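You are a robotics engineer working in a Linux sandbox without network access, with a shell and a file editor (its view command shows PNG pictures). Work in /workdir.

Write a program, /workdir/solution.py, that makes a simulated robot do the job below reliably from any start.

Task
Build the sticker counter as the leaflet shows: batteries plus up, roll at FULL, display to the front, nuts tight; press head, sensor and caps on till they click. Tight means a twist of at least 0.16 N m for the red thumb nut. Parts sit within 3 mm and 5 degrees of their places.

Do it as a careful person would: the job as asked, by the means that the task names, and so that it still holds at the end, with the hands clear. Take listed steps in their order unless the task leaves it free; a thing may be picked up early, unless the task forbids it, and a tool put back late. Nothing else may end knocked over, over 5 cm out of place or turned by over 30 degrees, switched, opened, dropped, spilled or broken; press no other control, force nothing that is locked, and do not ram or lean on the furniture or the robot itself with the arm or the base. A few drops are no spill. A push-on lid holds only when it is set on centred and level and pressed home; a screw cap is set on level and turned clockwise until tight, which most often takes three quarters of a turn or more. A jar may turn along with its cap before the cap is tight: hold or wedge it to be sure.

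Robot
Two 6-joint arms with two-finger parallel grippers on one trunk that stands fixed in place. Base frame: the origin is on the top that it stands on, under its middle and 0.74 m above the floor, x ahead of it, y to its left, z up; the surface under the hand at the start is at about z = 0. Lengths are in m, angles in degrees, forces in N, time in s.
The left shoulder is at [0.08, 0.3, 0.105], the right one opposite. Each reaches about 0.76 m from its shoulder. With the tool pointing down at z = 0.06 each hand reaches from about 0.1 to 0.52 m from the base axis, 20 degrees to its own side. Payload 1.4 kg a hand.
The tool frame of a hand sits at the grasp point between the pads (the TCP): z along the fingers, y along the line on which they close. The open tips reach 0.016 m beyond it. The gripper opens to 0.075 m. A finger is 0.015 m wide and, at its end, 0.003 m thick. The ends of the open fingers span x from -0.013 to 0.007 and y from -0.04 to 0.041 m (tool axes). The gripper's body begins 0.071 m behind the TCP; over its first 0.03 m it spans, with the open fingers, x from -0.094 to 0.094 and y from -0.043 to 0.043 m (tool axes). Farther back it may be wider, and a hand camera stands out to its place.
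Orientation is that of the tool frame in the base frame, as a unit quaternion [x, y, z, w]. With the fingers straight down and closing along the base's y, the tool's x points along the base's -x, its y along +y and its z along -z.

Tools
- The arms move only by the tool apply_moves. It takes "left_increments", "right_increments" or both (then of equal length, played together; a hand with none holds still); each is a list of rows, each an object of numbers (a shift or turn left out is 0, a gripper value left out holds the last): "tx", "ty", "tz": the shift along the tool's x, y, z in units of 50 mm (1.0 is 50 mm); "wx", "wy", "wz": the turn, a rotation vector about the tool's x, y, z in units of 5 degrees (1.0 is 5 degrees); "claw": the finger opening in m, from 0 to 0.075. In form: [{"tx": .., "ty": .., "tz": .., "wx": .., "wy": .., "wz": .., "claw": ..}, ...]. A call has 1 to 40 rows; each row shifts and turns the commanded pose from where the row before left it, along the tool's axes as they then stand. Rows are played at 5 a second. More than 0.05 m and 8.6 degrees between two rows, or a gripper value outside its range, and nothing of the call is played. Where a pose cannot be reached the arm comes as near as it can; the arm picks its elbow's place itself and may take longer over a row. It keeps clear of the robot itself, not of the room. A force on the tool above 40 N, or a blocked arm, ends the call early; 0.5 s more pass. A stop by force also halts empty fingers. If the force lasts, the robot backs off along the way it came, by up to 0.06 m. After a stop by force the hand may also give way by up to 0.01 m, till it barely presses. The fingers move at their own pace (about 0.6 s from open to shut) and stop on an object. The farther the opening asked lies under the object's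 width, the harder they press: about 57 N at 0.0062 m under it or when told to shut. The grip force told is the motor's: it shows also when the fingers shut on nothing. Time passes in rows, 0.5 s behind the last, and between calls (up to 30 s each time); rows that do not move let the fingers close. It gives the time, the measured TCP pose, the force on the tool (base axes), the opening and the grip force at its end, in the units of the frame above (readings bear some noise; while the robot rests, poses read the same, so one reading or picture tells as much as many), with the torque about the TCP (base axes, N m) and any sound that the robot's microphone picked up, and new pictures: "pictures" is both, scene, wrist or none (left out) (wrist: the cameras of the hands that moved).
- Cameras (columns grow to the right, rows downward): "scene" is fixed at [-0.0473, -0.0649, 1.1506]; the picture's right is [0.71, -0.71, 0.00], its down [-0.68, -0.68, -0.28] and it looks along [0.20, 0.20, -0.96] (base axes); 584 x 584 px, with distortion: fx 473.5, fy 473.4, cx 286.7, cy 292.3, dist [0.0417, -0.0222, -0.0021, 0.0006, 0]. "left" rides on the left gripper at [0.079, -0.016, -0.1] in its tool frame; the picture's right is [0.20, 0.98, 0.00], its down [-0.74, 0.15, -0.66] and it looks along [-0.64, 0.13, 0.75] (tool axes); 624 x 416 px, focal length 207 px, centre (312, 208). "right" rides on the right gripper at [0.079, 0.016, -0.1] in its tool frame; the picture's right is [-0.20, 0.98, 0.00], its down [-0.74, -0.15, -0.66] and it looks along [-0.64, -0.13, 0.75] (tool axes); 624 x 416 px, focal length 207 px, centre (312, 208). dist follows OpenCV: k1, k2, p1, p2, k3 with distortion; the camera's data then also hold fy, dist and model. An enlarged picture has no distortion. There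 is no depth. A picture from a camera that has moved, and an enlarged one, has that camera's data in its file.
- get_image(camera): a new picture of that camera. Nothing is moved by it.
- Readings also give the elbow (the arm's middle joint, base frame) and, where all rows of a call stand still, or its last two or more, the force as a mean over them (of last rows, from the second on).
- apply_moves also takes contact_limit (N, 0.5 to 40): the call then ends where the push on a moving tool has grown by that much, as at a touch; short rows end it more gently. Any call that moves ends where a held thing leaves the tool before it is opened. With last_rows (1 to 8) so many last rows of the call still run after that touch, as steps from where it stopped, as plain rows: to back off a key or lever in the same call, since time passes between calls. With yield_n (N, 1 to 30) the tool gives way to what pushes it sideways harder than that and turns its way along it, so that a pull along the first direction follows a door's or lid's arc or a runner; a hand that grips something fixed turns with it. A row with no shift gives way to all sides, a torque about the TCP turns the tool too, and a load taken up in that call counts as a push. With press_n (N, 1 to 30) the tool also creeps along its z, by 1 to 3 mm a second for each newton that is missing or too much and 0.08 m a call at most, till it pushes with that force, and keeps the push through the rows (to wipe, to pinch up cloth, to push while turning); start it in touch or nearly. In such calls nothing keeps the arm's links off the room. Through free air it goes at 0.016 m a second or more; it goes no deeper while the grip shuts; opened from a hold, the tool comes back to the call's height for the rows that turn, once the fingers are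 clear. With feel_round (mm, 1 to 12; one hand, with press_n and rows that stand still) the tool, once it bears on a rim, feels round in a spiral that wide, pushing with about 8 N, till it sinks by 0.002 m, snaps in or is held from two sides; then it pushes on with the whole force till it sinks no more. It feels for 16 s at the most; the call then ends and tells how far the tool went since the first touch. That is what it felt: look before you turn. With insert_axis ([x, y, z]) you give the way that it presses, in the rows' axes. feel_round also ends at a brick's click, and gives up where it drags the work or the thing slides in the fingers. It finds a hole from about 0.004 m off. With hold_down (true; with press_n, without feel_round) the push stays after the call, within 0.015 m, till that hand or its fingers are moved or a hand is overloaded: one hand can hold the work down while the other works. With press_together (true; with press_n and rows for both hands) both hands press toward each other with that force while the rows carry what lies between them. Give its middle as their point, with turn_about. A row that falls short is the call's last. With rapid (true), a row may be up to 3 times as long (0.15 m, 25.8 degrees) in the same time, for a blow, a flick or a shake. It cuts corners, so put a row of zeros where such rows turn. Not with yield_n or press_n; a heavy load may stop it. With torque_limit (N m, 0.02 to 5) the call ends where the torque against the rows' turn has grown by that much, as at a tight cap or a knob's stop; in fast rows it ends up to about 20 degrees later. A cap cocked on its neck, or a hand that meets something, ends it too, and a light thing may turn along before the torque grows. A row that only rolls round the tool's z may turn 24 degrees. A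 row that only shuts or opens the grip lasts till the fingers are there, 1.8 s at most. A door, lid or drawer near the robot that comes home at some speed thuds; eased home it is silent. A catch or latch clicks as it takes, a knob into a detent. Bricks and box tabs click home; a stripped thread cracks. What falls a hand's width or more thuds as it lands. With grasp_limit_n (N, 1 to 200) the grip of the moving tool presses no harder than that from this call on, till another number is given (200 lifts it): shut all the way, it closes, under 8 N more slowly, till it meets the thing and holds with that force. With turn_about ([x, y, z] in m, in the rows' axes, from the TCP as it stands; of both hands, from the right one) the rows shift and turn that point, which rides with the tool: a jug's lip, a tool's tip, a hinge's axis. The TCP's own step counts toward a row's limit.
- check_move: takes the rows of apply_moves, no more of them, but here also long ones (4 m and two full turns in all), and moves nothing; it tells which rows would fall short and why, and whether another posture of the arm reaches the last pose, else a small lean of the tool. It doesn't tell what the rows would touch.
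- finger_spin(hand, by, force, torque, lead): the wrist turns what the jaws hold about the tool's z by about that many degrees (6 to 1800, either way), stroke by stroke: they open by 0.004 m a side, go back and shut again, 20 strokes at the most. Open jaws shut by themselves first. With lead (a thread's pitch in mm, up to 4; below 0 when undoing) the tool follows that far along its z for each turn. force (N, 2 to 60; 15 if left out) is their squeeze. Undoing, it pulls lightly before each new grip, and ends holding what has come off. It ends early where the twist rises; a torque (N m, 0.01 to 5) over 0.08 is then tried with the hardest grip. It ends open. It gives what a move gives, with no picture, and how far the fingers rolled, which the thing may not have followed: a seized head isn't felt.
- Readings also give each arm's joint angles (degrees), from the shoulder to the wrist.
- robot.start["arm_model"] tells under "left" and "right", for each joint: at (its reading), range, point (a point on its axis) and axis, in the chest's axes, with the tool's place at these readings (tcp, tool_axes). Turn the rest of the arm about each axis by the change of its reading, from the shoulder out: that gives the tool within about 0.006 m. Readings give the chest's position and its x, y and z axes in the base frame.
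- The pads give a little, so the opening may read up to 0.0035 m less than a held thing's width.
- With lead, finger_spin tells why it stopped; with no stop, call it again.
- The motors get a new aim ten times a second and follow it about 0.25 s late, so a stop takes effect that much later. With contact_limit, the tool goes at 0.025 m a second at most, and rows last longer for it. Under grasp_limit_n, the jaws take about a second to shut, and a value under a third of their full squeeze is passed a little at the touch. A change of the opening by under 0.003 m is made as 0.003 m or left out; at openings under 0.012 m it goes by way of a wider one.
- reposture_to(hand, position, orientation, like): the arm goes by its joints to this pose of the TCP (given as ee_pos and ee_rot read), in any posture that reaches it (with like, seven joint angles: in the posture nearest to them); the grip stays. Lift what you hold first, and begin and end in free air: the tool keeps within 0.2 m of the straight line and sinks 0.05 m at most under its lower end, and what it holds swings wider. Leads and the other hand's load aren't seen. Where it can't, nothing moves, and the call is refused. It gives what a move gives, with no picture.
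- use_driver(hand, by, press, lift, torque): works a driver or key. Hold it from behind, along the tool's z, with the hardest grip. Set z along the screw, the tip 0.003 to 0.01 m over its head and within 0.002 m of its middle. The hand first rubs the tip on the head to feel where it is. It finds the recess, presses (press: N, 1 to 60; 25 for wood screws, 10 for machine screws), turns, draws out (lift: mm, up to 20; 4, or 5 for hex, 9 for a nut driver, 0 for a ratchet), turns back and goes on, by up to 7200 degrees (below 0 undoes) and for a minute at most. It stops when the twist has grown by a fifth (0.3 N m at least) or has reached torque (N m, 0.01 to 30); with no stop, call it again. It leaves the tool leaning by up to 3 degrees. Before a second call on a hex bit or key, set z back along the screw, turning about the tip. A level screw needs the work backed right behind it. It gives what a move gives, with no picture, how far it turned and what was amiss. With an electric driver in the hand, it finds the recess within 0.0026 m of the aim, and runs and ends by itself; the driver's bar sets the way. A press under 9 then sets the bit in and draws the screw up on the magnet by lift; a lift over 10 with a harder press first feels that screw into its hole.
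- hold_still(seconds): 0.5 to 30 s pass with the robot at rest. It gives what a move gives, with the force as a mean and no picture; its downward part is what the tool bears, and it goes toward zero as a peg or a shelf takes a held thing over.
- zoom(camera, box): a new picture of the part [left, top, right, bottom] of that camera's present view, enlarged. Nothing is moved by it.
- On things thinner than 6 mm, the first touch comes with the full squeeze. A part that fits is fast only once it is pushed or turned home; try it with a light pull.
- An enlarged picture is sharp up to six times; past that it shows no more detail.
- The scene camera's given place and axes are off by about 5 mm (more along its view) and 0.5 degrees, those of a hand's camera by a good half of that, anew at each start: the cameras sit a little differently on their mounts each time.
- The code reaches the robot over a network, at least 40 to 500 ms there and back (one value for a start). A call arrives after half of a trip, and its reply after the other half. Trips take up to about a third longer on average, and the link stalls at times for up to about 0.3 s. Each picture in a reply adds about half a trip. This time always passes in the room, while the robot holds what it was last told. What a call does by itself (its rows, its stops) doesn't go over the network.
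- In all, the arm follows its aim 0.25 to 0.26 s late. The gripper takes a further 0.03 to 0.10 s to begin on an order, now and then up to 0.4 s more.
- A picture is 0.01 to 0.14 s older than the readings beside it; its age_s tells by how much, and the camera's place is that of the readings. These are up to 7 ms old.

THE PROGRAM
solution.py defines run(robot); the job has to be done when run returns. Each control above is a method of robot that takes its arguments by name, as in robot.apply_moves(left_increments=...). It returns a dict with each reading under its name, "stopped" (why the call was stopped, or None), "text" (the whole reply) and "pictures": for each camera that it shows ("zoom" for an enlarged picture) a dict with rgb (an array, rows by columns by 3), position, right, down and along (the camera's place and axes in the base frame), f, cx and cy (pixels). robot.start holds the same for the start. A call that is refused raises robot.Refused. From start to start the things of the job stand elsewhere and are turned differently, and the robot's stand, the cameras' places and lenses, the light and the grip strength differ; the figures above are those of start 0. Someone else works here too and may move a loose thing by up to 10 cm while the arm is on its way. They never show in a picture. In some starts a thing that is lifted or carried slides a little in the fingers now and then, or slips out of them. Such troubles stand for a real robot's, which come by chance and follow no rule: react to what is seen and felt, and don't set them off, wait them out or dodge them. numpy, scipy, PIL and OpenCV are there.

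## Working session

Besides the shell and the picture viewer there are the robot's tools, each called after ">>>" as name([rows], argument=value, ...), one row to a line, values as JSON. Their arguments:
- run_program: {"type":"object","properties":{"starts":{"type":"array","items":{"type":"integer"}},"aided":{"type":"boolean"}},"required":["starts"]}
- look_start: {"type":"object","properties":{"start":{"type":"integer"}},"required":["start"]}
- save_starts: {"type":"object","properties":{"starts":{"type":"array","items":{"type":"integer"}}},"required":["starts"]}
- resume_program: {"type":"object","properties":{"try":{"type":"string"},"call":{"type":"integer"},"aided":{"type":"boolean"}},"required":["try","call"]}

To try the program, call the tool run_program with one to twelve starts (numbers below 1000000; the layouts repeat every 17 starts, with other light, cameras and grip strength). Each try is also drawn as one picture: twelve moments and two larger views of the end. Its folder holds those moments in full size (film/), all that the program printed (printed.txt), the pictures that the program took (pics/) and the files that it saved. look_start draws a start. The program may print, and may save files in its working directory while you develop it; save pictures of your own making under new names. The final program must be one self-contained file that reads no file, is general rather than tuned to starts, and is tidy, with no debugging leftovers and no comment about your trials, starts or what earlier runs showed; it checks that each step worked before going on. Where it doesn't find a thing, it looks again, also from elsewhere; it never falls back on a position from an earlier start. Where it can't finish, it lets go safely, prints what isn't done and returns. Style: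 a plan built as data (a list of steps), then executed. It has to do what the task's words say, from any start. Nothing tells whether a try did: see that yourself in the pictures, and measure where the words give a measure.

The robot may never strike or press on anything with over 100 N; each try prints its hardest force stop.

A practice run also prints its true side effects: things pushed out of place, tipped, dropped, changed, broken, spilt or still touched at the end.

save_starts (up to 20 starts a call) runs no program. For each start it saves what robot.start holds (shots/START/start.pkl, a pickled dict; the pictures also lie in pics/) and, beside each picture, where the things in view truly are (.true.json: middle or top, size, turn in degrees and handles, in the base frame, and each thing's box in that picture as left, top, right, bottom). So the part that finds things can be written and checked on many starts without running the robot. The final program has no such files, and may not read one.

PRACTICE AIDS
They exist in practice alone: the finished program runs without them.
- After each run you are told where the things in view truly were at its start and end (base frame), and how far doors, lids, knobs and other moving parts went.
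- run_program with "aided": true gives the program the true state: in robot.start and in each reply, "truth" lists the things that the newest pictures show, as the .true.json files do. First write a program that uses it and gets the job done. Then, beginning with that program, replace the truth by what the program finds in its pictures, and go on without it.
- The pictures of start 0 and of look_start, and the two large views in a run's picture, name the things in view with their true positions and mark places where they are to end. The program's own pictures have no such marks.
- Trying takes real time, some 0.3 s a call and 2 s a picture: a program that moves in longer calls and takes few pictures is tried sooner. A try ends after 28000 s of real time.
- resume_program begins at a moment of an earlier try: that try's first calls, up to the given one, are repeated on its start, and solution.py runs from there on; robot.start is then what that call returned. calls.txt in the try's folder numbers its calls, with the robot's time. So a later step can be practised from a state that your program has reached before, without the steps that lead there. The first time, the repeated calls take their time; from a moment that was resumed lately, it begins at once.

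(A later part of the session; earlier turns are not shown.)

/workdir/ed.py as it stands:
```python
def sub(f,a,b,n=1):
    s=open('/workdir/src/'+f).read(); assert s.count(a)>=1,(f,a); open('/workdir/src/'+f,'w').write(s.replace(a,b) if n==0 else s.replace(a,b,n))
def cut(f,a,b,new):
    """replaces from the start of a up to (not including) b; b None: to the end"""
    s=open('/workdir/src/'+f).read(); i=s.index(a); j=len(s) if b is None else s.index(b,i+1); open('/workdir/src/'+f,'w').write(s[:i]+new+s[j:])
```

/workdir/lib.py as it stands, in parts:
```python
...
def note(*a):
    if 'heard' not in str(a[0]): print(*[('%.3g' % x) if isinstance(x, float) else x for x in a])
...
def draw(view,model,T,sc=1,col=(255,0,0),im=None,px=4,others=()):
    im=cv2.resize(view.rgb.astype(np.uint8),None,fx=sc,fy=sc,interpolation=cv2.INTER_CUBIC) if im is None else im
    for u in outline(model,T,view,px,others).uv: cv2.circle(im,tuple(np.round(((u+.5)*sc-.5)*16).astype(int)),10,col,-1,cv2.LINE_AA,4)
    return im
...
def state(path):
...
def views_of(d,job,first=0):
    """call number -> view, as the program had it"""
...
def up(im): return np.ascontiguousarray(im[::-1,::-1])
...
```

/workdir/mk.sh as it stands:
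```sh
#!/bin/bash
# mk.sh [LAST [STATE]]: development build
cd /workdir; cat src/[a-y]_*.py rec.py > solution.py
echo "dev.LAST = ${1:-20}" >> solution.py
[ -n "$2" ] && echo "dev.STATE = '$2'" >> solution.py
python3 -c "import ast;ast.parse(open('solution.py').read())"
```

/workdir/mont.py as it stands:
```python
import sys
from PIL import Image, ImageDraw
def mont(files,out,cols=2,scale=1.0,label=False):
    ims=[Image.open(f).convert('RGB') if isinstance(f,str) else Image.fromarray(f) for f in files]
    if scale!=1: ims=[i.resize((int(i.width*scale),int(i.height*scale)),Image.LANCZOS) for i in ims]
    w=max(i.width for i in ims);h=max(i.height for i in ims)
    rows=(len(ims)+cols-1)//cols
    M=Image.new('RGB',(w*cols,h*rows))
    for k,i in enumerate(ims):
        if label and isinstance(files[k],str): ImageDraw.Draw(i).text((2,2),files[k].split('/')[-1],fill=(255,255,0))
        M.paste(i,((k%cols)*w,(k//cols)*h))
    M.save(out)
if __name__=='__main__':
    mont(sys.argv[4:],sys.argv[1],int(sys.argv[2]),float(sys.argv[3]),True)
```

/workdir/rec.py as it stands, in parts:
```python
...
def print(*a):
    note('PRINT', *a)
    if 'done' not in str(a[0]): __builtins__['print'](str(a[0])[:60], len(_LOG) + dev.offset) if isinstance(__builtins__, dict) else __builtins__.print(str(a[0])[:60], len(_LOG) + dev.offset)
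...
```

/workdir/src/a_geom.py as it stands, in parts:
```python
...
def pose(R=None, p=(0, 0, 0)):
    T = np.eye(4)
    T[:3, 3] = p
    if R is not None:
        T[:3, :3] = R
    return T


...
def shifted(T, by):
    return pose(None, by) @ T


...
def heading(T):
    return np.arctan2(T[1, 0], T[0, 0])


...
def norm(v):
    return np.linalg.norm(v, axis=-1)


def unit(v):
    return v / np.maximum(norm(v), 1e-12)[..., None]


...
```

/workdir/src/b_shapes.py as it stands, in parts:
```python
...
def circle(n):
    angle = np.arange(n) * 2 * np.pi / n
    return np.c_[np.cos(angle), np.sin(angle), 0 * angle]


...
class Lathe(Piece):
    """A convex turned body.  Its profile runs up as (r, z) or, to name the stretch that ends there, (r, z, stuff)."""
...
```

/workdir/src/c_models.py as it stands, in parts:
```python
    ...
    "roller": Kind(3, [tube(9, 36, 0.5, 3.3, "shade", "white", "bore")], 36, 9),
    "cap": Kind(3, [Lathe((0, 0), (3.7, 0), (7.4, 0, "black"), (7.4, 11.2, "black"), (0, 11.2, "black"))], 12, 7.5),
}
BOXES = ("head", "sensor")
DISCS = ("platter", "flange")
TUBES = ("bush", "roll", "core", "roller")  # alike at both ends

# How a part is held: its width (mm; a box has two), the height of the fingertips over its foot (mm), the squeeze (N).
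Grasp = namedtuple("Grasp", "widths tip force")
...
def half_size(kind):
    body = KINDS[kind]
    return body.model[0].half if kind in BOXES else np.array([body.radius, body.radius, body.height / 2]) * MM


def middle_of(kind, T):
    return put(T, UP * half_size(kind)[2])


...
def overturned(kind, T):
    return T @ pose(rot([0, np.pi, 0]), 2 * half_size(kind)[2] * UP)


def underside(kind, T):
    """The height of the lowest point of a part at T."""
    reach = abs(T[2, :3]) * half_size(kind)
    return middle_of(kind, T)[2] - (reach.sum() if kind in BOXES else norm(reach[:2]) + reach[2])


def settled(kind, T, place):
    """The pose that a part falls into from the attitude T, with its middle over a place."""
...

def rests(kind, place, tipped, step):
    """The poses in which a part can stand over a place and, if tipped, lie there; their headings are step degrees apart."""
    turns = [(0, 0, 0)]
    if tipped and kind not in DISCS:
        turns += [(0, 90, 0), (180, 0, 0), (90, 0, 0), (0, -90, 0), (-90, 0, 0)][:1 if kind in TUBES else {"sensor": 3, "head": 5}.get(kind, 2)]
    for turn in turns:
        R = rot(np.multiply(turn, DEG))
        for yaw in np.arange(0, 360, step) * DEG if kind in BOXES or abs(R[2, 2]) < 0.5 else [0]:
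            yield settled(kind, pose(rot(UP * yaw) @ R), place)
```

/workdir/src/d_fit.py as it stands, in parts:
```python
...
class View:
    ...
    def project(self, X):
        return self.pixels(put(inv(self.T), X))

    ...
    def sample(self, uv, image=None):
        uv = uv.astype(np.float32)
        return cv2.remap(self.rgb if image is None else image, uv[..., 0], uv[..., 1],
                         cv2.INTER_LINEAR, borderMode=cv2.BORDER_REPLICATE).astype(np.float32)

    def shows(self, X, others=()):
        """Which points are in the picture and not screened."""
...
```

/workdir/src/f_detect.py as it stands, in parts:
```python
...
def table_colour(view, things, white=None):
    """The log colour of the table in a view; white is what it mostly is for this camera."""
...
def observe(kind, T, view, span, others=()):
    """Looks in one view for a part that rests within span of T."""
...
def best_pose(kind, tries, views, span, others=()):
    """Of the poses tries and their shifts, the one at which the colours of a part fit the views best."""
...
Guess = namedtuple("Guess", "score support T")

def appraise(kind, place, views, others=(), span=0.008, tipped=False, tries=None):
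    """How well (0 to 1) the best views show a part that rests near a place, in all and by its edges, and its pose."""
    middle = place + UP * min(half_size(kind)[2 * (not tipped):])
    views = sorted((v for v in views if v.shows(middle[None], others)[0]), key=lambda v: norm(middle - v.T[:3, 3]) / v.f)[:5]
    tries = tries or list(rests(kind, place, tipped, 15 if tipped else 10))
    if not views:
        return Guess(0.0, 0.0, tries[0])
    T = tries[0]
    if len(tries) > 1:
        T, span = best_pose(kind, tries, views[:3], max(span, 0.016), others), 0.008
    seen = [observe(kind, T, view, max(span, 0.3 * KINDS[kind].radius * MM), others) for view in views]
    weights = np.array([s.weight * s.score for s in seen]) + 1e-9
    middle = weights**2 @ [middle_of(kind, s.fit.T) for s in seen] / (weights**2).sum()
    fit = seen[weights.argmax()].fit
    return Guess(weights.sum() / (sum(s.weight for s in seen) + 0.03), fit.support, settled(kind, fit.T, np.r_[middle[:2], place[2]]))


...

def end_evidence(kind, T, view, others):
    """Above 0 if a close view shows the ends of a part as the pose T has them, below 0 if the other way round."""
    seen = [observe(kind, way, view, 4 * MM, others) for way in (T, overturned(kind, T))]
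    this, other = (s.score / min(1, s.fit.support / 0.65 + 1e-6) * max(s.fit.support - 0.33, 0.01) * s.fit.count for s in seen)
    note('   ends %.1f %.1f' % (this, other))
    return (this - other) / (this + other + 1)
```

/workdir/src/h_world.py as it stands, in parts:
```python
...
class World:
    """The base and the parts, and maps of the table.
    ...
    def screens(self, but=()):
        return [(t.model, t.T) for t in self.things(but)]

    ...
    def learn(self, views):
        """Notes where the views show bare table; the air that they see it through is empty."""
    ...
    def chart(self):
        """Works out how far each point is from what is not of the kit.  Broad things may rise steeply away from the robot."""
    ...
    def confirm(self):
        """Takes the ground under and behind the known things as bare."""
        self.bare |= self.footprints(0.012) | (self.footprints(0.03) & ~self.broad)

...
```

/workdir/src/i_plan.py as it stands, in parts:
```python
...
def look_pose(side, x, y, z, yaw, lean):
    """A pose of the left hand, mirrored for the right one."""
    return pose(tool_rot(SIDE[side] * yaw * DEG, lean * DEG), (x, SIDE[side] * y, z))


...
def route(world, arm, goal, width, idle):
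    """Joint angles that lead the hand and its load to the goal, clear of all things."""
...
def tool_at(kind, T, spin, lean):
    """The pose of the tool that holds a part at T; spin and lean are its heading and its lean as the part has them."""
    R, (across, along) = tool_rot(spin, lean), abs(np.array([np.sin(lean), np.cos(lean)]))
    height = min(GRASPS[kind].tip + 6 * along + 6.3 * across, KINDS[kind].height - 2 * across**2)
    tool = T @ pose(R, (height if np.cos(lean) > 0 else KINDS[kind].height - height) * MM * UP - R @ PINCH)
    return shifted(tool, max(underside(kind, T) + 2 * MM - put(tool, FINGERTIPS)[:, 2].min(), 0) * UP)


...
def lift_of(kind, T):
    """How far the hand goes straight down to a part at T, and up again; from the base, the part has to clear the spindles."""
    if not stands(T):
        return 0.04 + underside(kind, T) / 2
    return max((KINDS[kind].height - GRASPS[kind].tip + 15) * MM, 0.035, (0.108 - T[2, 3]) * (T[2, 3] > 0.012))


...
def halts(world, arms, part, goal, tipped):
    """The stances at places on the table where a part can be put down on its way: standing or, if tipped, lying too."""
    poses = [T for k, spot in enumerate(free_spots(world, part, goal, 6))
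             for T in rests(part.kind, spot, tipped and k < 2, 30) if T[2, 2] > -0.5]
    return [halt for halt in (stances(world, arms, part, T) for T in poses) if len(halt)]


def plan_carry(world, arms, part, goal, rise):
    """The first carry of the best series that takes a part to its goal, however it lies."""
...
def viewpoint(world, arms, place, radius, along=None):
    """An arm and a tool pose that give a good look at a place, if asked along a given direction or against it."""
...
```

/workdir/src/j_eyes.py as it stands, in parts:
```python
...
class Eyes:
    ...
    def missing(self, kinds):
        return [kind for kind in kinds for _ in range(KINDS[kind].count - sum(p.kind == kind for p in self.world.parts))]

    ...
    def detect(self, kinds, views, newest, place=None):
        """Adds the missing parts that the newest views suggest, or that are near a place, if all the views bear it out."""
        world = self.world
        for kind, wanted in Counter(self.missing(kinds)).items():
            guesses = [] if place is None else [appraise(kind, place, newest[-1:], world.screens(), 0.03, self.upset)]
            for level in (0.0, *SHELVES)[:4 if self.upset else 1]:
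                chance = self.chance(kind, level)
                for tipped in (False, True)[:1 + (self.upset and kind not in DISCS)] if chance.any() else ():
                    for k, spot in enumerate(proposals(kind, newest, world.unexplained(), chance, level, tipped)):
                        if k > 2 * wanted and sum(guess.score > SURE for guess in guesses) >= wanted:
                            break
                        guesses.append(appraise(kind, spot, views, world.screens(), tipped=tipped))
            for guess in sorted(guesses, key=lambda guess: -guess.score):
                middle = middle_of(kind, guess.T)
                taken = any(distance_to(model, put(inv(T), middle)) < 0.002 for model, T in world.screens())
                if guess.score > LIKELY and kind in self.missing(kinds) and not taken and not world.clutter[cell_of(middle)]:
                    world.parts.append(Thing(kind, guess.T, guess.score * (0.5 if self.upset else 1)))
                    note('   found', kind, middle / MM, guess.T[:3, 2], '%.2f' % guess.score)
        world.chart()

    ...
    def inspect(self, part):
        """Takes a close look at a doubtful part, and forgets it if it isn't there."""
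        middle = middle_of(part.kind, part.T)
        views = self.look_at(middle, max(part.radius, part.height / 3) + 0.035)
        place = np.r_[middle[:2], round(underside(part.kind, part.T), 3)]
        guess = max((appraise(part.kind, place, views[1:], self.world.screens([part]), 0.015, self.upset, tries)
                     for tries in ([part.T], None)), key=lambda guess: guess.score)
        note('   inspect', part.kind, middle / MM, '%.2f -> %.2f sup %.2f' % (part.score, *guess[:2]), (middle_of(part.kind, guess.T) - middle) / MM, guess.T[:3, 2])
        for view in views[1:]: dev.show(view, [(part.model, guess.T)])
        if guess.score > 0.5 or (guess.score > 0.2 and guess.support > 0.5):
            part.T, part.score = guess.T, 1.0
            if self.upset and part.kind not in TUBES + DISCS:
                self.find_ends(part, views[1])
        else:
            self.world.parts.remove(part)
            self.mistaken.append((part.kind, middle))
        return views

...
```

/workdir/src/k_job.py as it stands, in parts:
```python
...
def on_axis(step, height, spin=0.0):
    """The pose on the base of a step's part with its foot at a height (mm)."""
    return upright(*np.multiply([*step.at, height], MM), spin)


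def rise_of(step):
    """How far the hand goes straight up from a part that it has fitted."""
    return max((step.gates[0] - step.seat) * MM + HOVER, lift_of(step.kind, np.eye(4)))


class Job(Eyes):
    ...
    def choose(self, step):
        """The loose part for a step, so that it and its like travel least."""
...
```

View /workdir/v/a.png

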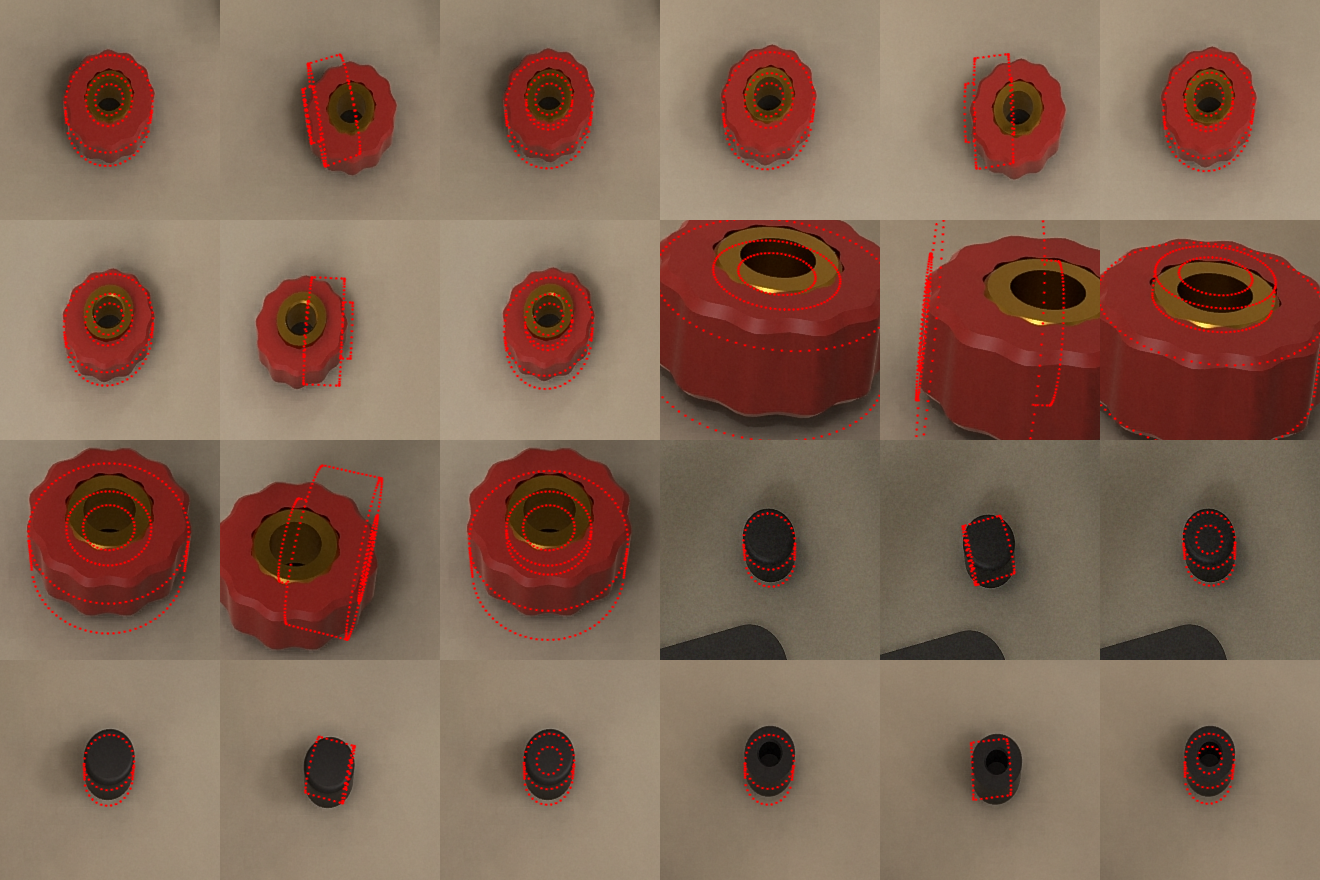

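```bash
cd /workdir && cat > e.py <<'E'
from ed import *
sub('c_models.py','''def rests(kind, place, tipped, step):
    """The poses in which a part can stand over a place and, if tipped, lie there; their headings are step degrees apart."""
''','''def rests(kind, place, tipped, step):
    """For standing over a place and, if tipped, for each other way to rest there: the poses, step degrees apart in heading."""
''')
sub('c_models.py','''    for turn in turns:
        R = rot(np.multiply(turn, DEG))
        for yaw in np.arange(0, 360, step) * DEG if kind in BOXES or abs(R[2, 2]) < 0.5 else [0]:
            yield settled(kind, pose(rot(UP * yaw) @ R), place)
''','''    return [[settled(kind, pose(rot(UP * yaw * DEG) @ R), place) for yaw in range(0, 360 if kind in BOXES or abs(R[2, 2]) < 0.5 else 1, step)]
            for R in (rot(np.multiply(turn, DEG)) for turn in turns)]
''')
cut('f_detect.py','def appraise(','    seen = [observe(kind, T, view, max(span','''def appraise(kind, tries, views, others, span):
    """How well (0 to 1) the best views show a part that rests near one of the poses tries, in all and by its edges, and its pose."""
    T, middle = tries[0], middle_of(kind, tries[0])
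    views = sorted((v for v in views if v.shows(middle[None], others)[0]), key=lambda v: norm(middle - v.T[:3, 3]) / v.f)[:5]
    if not views:
        return Guess(0.0, 0.0, T)
    if len(tries) > 1:
        T, span = best_pose(kind, tries, views[:3], max(span, 0.016), others), 0.008
''')
sub('f_detect.py','''np.r_[middle[:2], place[2]]))
''','''np.r_[middle[:2], underside(kind, T)]))


def best_guess(kind, ways, views, others, span=0.008):
    return max((appraise(kind, tries, views, others, span) for tries in ways), key=lambda guess: guess.score)
''')
sub('i_plan.py','''             for T in rests(part.kind, spot, tipped and k < 2, 30) if T[2, 2] > -0.5]''','''             for way in rests(part.kind, spot, tipped and k < 2, 30) for T in way if T[2, 2] > -0.5]''')
sub('j_eyes.py','''[appraise(kind, place, newest[-1:], world.screens(), 0.03, self.upset)]''','''[best_guess(kind, rests(kind, place, self.upset, 15), newest[-1:], world.screens(), 0.03)]''')
sub('j_eyes.py','''guesses.append(appraise(kind, spot, views, world.screens(), tipped=tipped))''','''guesses.append(best_guess(kind, rests(kind, spot, tipped, 15 if tipped else 10)[tipped:], views, world.screens()))''')
sub('j_eyes.py','''        guess = max((appraise(part.kind, place, views[1:], self.world.screens([part]), 0.015, self.upset, tries)
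                     for tries in ([part.T], None)), key=lambda guess: guess.score)
''','''        guess = best_guess(part.kind, [[part.T], *rests(part.kind, place, self.upset, 10)], views[1:], self.world.screens([part]), 0.015)
''')
E
cat ed.py; python3 e.py; grep -n "appraise\|rests(" src/*.py | cut -c1-170; sed -n '/^def appraise/,/^def blots/p' src/f_detect.py
```

```text
def sub(f,a,b,n=1):
    s=open('/workdir/src/'+f).read(); assert s.count(a)>=1,(f,a); open('/workdir/src/'+f,'w').write(s.replace(a,b) if n==0 else s.replace(a,b,n))
def cut(f,a,b,new):
    """replaces from the start of a up to (not including) b; b None: to the end"""
    s=open('/workdir/src/'+f).read(); i=s.index(a); j=len(s) if b is None else s.index(b,i+1); open('/workdir/src/'+f,'w').write(s[:i]+new+s[j:])
src/c_models.py:120:def rests(kind, place, tipped, step):
src/f_detect.py:210:def appraise(kind, tries, views, others, span):
src/f_detect.py:226:    return max((appraise(kind, tries, views, others, span) for tries in ways), key=lambda guess: guess.score)
src/i_plan.py:186:             for way in rests(part.kind, spot, tipped and k < 2, 30) for T in way if T[2, 2] > -0.5]
src/j_eyes.py:142:            guesses = [] if place is None else [best_guess(kind, rests(kind, place, self.upset, 15), newest[-1:], world.screens(), 0.03)]
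src/j_eyes.py:149:                        guesses.append(best_guess(kind, rests(kind, spot, tipped, 15 if tipped else 10)[tipped:], views, world.screens()))
src/j_eyes.py:174:        guess = best_guess(part.kind, [[part.T], *rests(part.kind, place, self.upset, 10)], views[1:], self.world.screens([part]), 0.015)
def appraise(kind, tries, views, others, span):
    """How well (0 to 1) the best views show a part that rests near one of the poses tries, in all and by its edges, and its pose."""
    T, middle = tries[0], middle_of(kind, tries[0])
    views = sorted((v for v in views if v.shows(middle[None], others)[0]), key=lambda v: norm(middle - v.T[:3, 3]) / v.f)[:5]
    if not views:
        return Guess(0.0, 0.0, T)
    if len(tries) > 1:
        T, span = best_pose(kind, tries, views[:3], max(span, 0.016), others), 0.008
    seen = [observe(kind, T, view, max(span, 0.3 * KINDS[kind].radius * MM), others) for view in views]
    weights = np.array([s.weight * s.score for s in seen]) + 1e-9
    middle = weights**2 @ [middle_of(kind, s.fit.T) for s in seen] / (weights**2).sum()
    fit = seen[weights.argmax()].fit
    return Guess(weights.sum() / (sum(s.weight for s in seen) + 0.03), fit.support, settled(kind, fit.T, np.r_[middle[:2], underside(kind, T)]))


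def best_guess(kind, ways, views, others, span=0.008):
    return max((appraise(kind, tries, views, others, span) for tries in ways), key=lambda guess: guess.score)


def blots(votes, kind, chance, count):
```

```bash
cd /workdir && cat > t.py <<'E'
from lib import *
import re,time
d='runs/022_start39';job=state(d+'/state32.pkl');V,log=views_of(d,job,360);w=job.world;w.parts=[p for p in w.parts if not(p.kind=='nut' and p.T[1,3]>.1) and p.kind!='cap']
N=open(d+'/notes.txt').read()
P={int(m.group(1)):np.array(m.group(2).split(),float)*MM for m in re.finditer(r'\[(\d+)\] +inspect (?:nut|cap) \[([^\]]*)\]',N)}
for kind,k,kk,inv_ in[('nut',381,381,0),('nut',529,529,0),('nut',427,427,1),('nut',479,479,1),('nut',383,381,0),('nut',531,529,0),('nut',429,427,1),('nut',481,479,1),('cap',850,850,0),('cap',931,931,0),('cap',893,893,1),('cap',852,850,0),('cap',933,931,0),('cap',895,893,1)]:
    if k not in V: continue
    v=V[k];v.white=table_colour(v,w.screens(),v.arm.white)
    g=best_guess(kind,rests(kind,P[kk]*[1,1,0],True,15),[v],w.screens(),.015)
    print(kind,k,'inv',inv_,'guess up %.1f score %.2f'%(g.T[2,2],g.score),'ev for upright %.2f'%(end_evidence(kind,g.T,v,w.screens())*np.sign(g.T[2,2])))
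E
time python3 t.py | grep -v ends
```

```text
nut 381 inv 0 guess up 1.0 score 0.70 ev for upright 0.16
nut 529 inv 0 guess up 1.0 score 0.75 ev for upright 0.14
nut 427 inv 1 guess up -1.0 score 0.69 ev for upright -0.28
nut 479 inv 1 guess up -1.0 score 0.65 ev for upright -0.24
nut 383 inv 0 guess up 1.0 score 0.60 ev for upright 0.45
nut 531 inv 0 guess up 1.0 score 0.61 ev for upright 0.39
nut 429 inv 1 guess up -1.0 score 0.53 ev for upright -0.25
nut 481 inv 1 guess up -1.0 score 0.51 ev for upright -0.30
cap 850 inv 0 guess up 1.0 score 0.94 ev for upright 0.16
cap 931 inv 0 guess up 1.0 score 0.95 ev for upright 0.20
cap 893 inv 1 guess up 1.0 score 0.91 ev for upright -0.01
cap 852 inv 0 guess up 1.0 score 1.00 ev for upright 0.16
real	0m37.419s
user	0m34.835s
sys	0m0.701s
```

```bash
cd /workdir && cat > t.py <<'E'
from lib import *
import re,time
d='runs/022_start39';job=state(d+'/state32.pkl');V,log=views_of(d,job,840);w=job.world;w.parts=[p for p in w.parts if not(p.kind=='nut' and p.T[1,3]>.1) and p.kind!='cap']
N=open(d+'/notes.txt').read()
P={int(m.group(1)):np.array(m.group(2).split(),float)*MM for m in re.finditer(r'\[(\d+)\] +inspect (?:nut|cap) \[([^\]]*)\]',N)}
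ims=[]
for kind,k,kk,inv_ in[('cap',893,893,1),('cap',850,850,0)]:
    v=V[k];v.white=table_colour(v,w.screens(),v.arm.white)
    g=best_guess(kind,rests(kind,P[kk]*[1,1,0],True,15),[v],w.screens(),.015)
    for T in (g.T,overturned(kind,g.T)):
        s=observe(kind,T,v,.004,w.screens());print(s.score,s.fit.support,s.fit.count)
        c=v.project(middle_of(kind,s.fit.T)).astype(int)*5
        im=draw(v,KINDS[kind].model,s.fit.T,5,px=3)[c[1]-250:c[1]+250,c[0]-200:c[0]+200]
        ims.append(up(np.uint8((im*1.8).clip(0,255))))
cv2.imwrite('v/a.png',np.hstack(ims)[...,::-1])
E
time python3 t.py | grep -v ends
```

```text
0.9115514473817 0.7138711322235801 80
0.8461577114225346 0.6623556132770033 101
0.9370974185864694 0.7784346841737426 84
0.7726348334420869 0.6294712635282949 106
real	0m5.642s
user	0m4.674s
sys	0m0.447s
```

View /workdir/v/a.png

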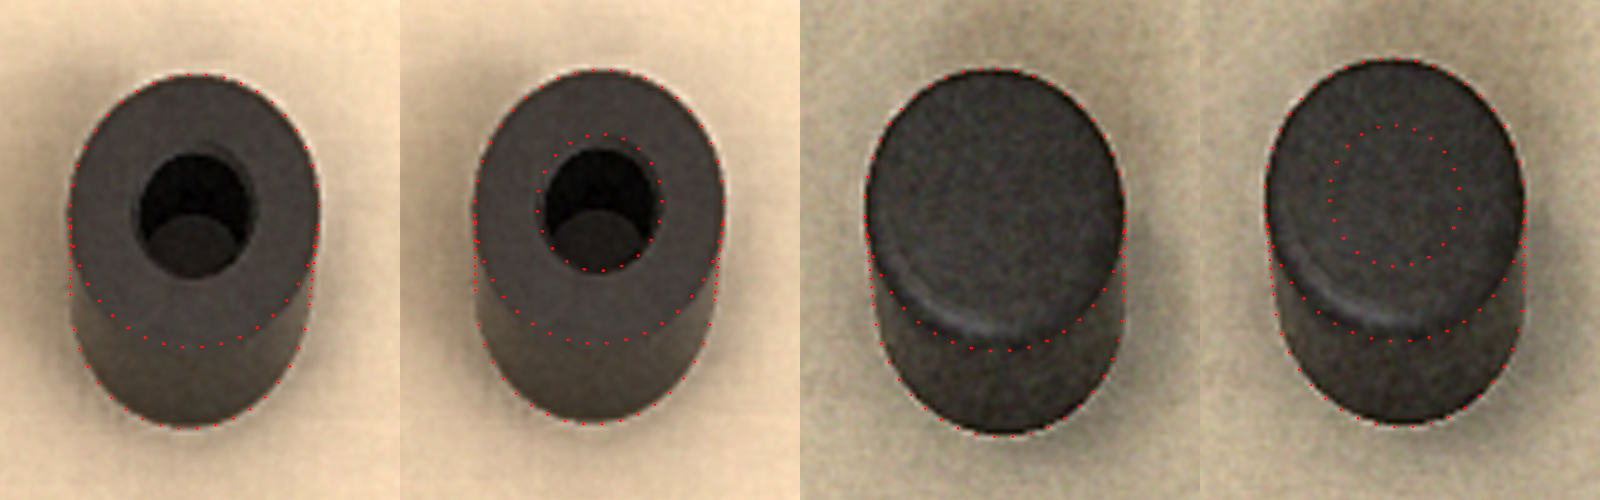

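```bash
cd /workdir && cat > e.py <<'E'
from ed import *
sub('c_models.py','''Lathe((0, 0), (3.7, 0), (7.4, 0, "black")''','''Lathe((0, 0.4), (3.25, 0.4), (7.4, 0, "black")''')
E
python3 e.py; python3 t.py; cat > t.py <<'E'
from lib import *
import time
d='runs/022_start42';job=state(d+'/state00.pkl');V,log=views_of(d,job,0);w=job.world
views=[v for k,v in V.items() if not v.enlarged and k<=job.calls][:16]
for v in views: v.white=table_colour(v,w.screens(),v.arm.white)
print(len(views),job.missing(FIND_ORDER))
old=w.parts;w.parts=[];base=w.base;job.world=w=World();w.base=base;w.learn(views);w.chart();job.mistaken=[]
t=time.time();job.detect(FIND_ORDER,views,views);print(time.time()-t,job.missing(FIND_ORDER))
w.confirm()
for k,step in enumerate(PLAN):
    if k in(0,3,8,12,17):
        part=job.choose(step);c=plan_carry(w,job.arms,part,w.base.T@on_axis(step,step.seat),rise_of(step))
        a=job.arms[c.start.arm];o=job.arms[1-c.start.arm]
        route(w,a,shifted(tool_at(part.kind,part.T,c.start.spin,c.start.lean),lift_of(part.kind,part.T)*UP),.04,look_pose(o.side,*PARK))
        print(viewpoint(w,job.arms,part.T[:3,3],.02)[1][:3,3],time.time()-t)
E
python3 t.py
```

```text
0.9321229920183367 0.7145219912643312 80
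0.9137890009014726 0.7137123139105229 80
0.9491233593683962 0.7775365499590345 84
0.9464591892273686 0.7782357607204352 84
16 ['roller']
   found platter [370.97 189.91  18.  ] [0. 0. 1.] 0.84
   found platter [211.52  91.72  18.  ] [-0. -0.  1.] 0.82
   found flange [ 387.6  -486.13    7.5 ] [0. 0. 1.] 0.89
   found flange [ 178.1 -300.8    7.5] [-0.  0.  1.] 0.86
   found roll [498.66  56.79  17.  ] [ 0. -0.  1.] 0.77
   found head [ 493.32 -418.12   31.  ] [ 0. -0.  1.] 0.77
   found sensor [ 238.5  -154.81   27.  ] [-0. -0.  1.] 0.77
   found nut [ 467.86 -157.01    6.6 ] [-0.  0.  1.] 0.70
   found nut [ 480.72 -226.55    6.6 ] [ 0. -0.  1.] 0.70
   found battery [ 279.55 -463.27   25.  ] [0. 0. 1.] 0.95
   found battery [ 453.46 -672.03   25.  ] [-0. -0.  1.] 0.92
   found core [248.55 -47.07  17.  ] [-0. -0.  1.] 0.74
   found bush [ 167.48 -194.31    6.  ] [0. 0. 1.] 0.86
   found bush [312.75   8.41   6.  ] [0. 0. 1.] 0.82
   found cap [ 211.2  -408.37    6.  ] [ 0. -0.  1.] 0.91
   found cap [  92.18 -447.99    6.  ] [-0. -0.  1.] 0.84
   found cap [ 524.48 -632.72    6.  ] [ 0. -0.  1.] 0.84
   found roller [ 510.03 -292.11   18.  ] [0. 0. 1.] 0.72
   found roller [ 551.33 -592.34   18.  ] [ 0. -0.  1.] 0.48
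   found roller [  90.11 -638.42   18.  ] [-0.  0.  1.] 0.39
49.748210191726685 []
   direct 2.0 17 16
   chosen 2.0 right f0 -30 0 right f0 105 0 [ 395.15 -235.71   20.5 ] [0. 0. 1.]
   route 0 short -2.0 ends 40.0 21.7
[ 0.26 -0.49  0.11] 52.81585764884949
   direct 8.2 17 25
   chosen 5.2 right f3 270 27 right f3 270 27 [150. -50.   0.] [0. 0. 1.]
   route 0 short -2.0 ends 40.0 14.9
[ 0.49 -0.39  0.11] 67.36504006385803
   direct 9.0 18 18
   chosen 3.6 left f0 -30 20 left f0 -75 20 [160. -80.   0.] [0. 0. 1.]
   route 0 short -2.0 ends 40.0 14.9
[0.41 0.06 0.11] 80.3735978603363
   direct 0.5 14 18
   chosen 0.5 right f0 90 5 right f0 120 5 [ 373.72 -163.12   86.  ] [0. 0. 1.]
   route 0 short -2.0 ends 40.0 26.0
[ 0.49 -0.18  0.11] 82.4111692905426
   direct 0.6 14 18
   chosen 0.6 right f0 -30 0 right f0 120 0 [ 298.18 -187.6    70.  ] [0. 0. 1.]
   route 0 short -1.5 ends 40.0 24.5
[ 0.19 -0.43  0.11] 85.10506916046143
```

```bash
cd /workdir && cat > e.py <<'E'
from ed import *
sub('c_models.py','''Lathe((0, 0.4), (3.25, 0.4), (7.4, 0, "black")''','''Lathe((0, 0), (3.3, 0), (7.4, 0, "black")''')
E
python3 e.py; cat > t.py <<'E'
from lib import *
import re,time
d='runs/022_start39';job=state(d+'/state32.pkl');V,log=views_of(d,job,840);w=job.world;w.parts=[p for p in w.parts if not(p.kind=='nut' and p.T[1,3]>.1) and p.kind!='cap']
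N=open(d+'/notes.txt').read()
P={int(m.group(1)):np.array(m.group(2).split(),float)*MM for m in re.finditer(r'\[(\d+)\] +inspect (?:nut|cap) \[([^\]]*)\]',N)}
for kind,k,kk,inv_ in[('cap',850,850,0),('cap',931,931,0),('cap',893,893,1),('cap',852,850,0),('cap',933,931,0),('cap',895,893,1),('cap',896,893,1)]:
    if k not in V: continue
    v=V[k];v.white=table_colour(v,w.screens(),v.arm.white)
    g=best_guess(kind,rests(kind,P[kk]*[1,1,0],True,15),[v],w.screens(),.015)
    print(kind,k,'inv',inv_,'guess up %.1f score %.2f'%(g.T[2,2],g.score),'ev for upright %.2f'%(end_evidence(kind,g.T,v,w.screens())*np.sign(g.T[2,2])))
E
python3 t.py
```

```text
   ends 35.3 26.5
cap 850 inv 0 guess up 1.0 score 0.94 ev for upright 0.14
   ends 34.8 24.1
cap 931 inv 0 guess up 1.0 score 0.95 ev for upright 0.18
   ends 28.0 29.6
cap 893 inv 1 guess up 1.0 score 0.91 ev for upright -0.03
   ends 82.1 61.6
cap 852 inv 0 guess up 1.0 score 1.00 ev for upright 0.14
   ends 76.9 86.2
cap 896 inv 1 guess up 1.0 score 0.98 ev for upright -0.06
```

```bash
cd /workdir && cat > e.py <<'E'
from ed import *
cut('f_detect.py','def end_evidence(',None,'''def end_evidence(kind, T, view, others):
    """Above 0 if a close view shows the ends of a part as the pose T has them, below 0 if the other way round."""
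    seen = [observe(kind, way, view, 4 * MM, others) for way in (T, overturned(kind, T))]
    if kind in HOLLOW:
        T, half = seen[0].fit.T, half_size(kind)
        sight = unit(put(inv(T), view.T[:3, 3]) - half[2] * UP)[2]
        ring = np.clip(circle(16) * (1 + (kind in BOXES)), -1, 1) * half
        inner, outer = (np.median(view.sample(view.project(put(T, share * ring + 2 * half[2] * UP * (sight > 0)))[None])) + 4
                        for share in HOLLOW[kind])
        note('   hollow %.0f %.0f sight %.1f' % (inner, outer, sight))
        return sight * np.clip(2 * (inner / outer - 0.75), -0.5, 0.5) * (abs(sight) > 0.3)
    this, other = (s.score / min(1, s.fit.support / 0.65 + 1e-6) * max(s.fit.support - 0.33, 0.01) * s.fit.count for s in seen)
    note('   ends %.1f %.1f' % (this, other))
    return (this - other) / (this + other + 1)
''')
sub('c_models.py','''TUBES = ("bush", "roll", "core", "roller")  # alike at both ends
''','''TUBES = ("bush", "roll", "core", "roller")  # alike at both ends
HOLLOW = {"cap": (0.25, 0.7), "head": (0.5, 0.93)}  # open at the foot; how far out the hollow and its rim lie
''')
E
python3 e.py; python3 t.py
```

```text
   hollow 34 33 sight 0.9
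cap 850 inv 0 guess up 1.0 score 0.94 ev for upright 0.46
   hollow 42 42 sight 0.9
cap 931 inv 0 guess up 1.0 score 0.95 ev for upright 0.44
   hollow 9 38 sight 0.9
cap 893 inv 1 guess up 1.0 score 0.91 ev for upright -0.46
   hollow 24 24 sight 1.0
cap 852 inv 0 guess up 1.0 score 1.00 ev for upright 0.50
   hollow 20 40 sight 1.0
cap 896 inv 1 guess up 1.0 score 0.98 ev for upright -0.50
```

```bash
cd /workdir && sed -i 's/^CHAINS = .*/CHAINS = [[0, 1, 2, 3, 17], [4, 6, 8, 10, 5, 9], [14, 17, 15, 18, 12], [3, 2, 12, 17, 14]]/' x3.py && cp -r src old/src_024 && ./mk.sh && cat x3.py >> solution.py && python3 -c "import solution"
```

```text
(no output)
```

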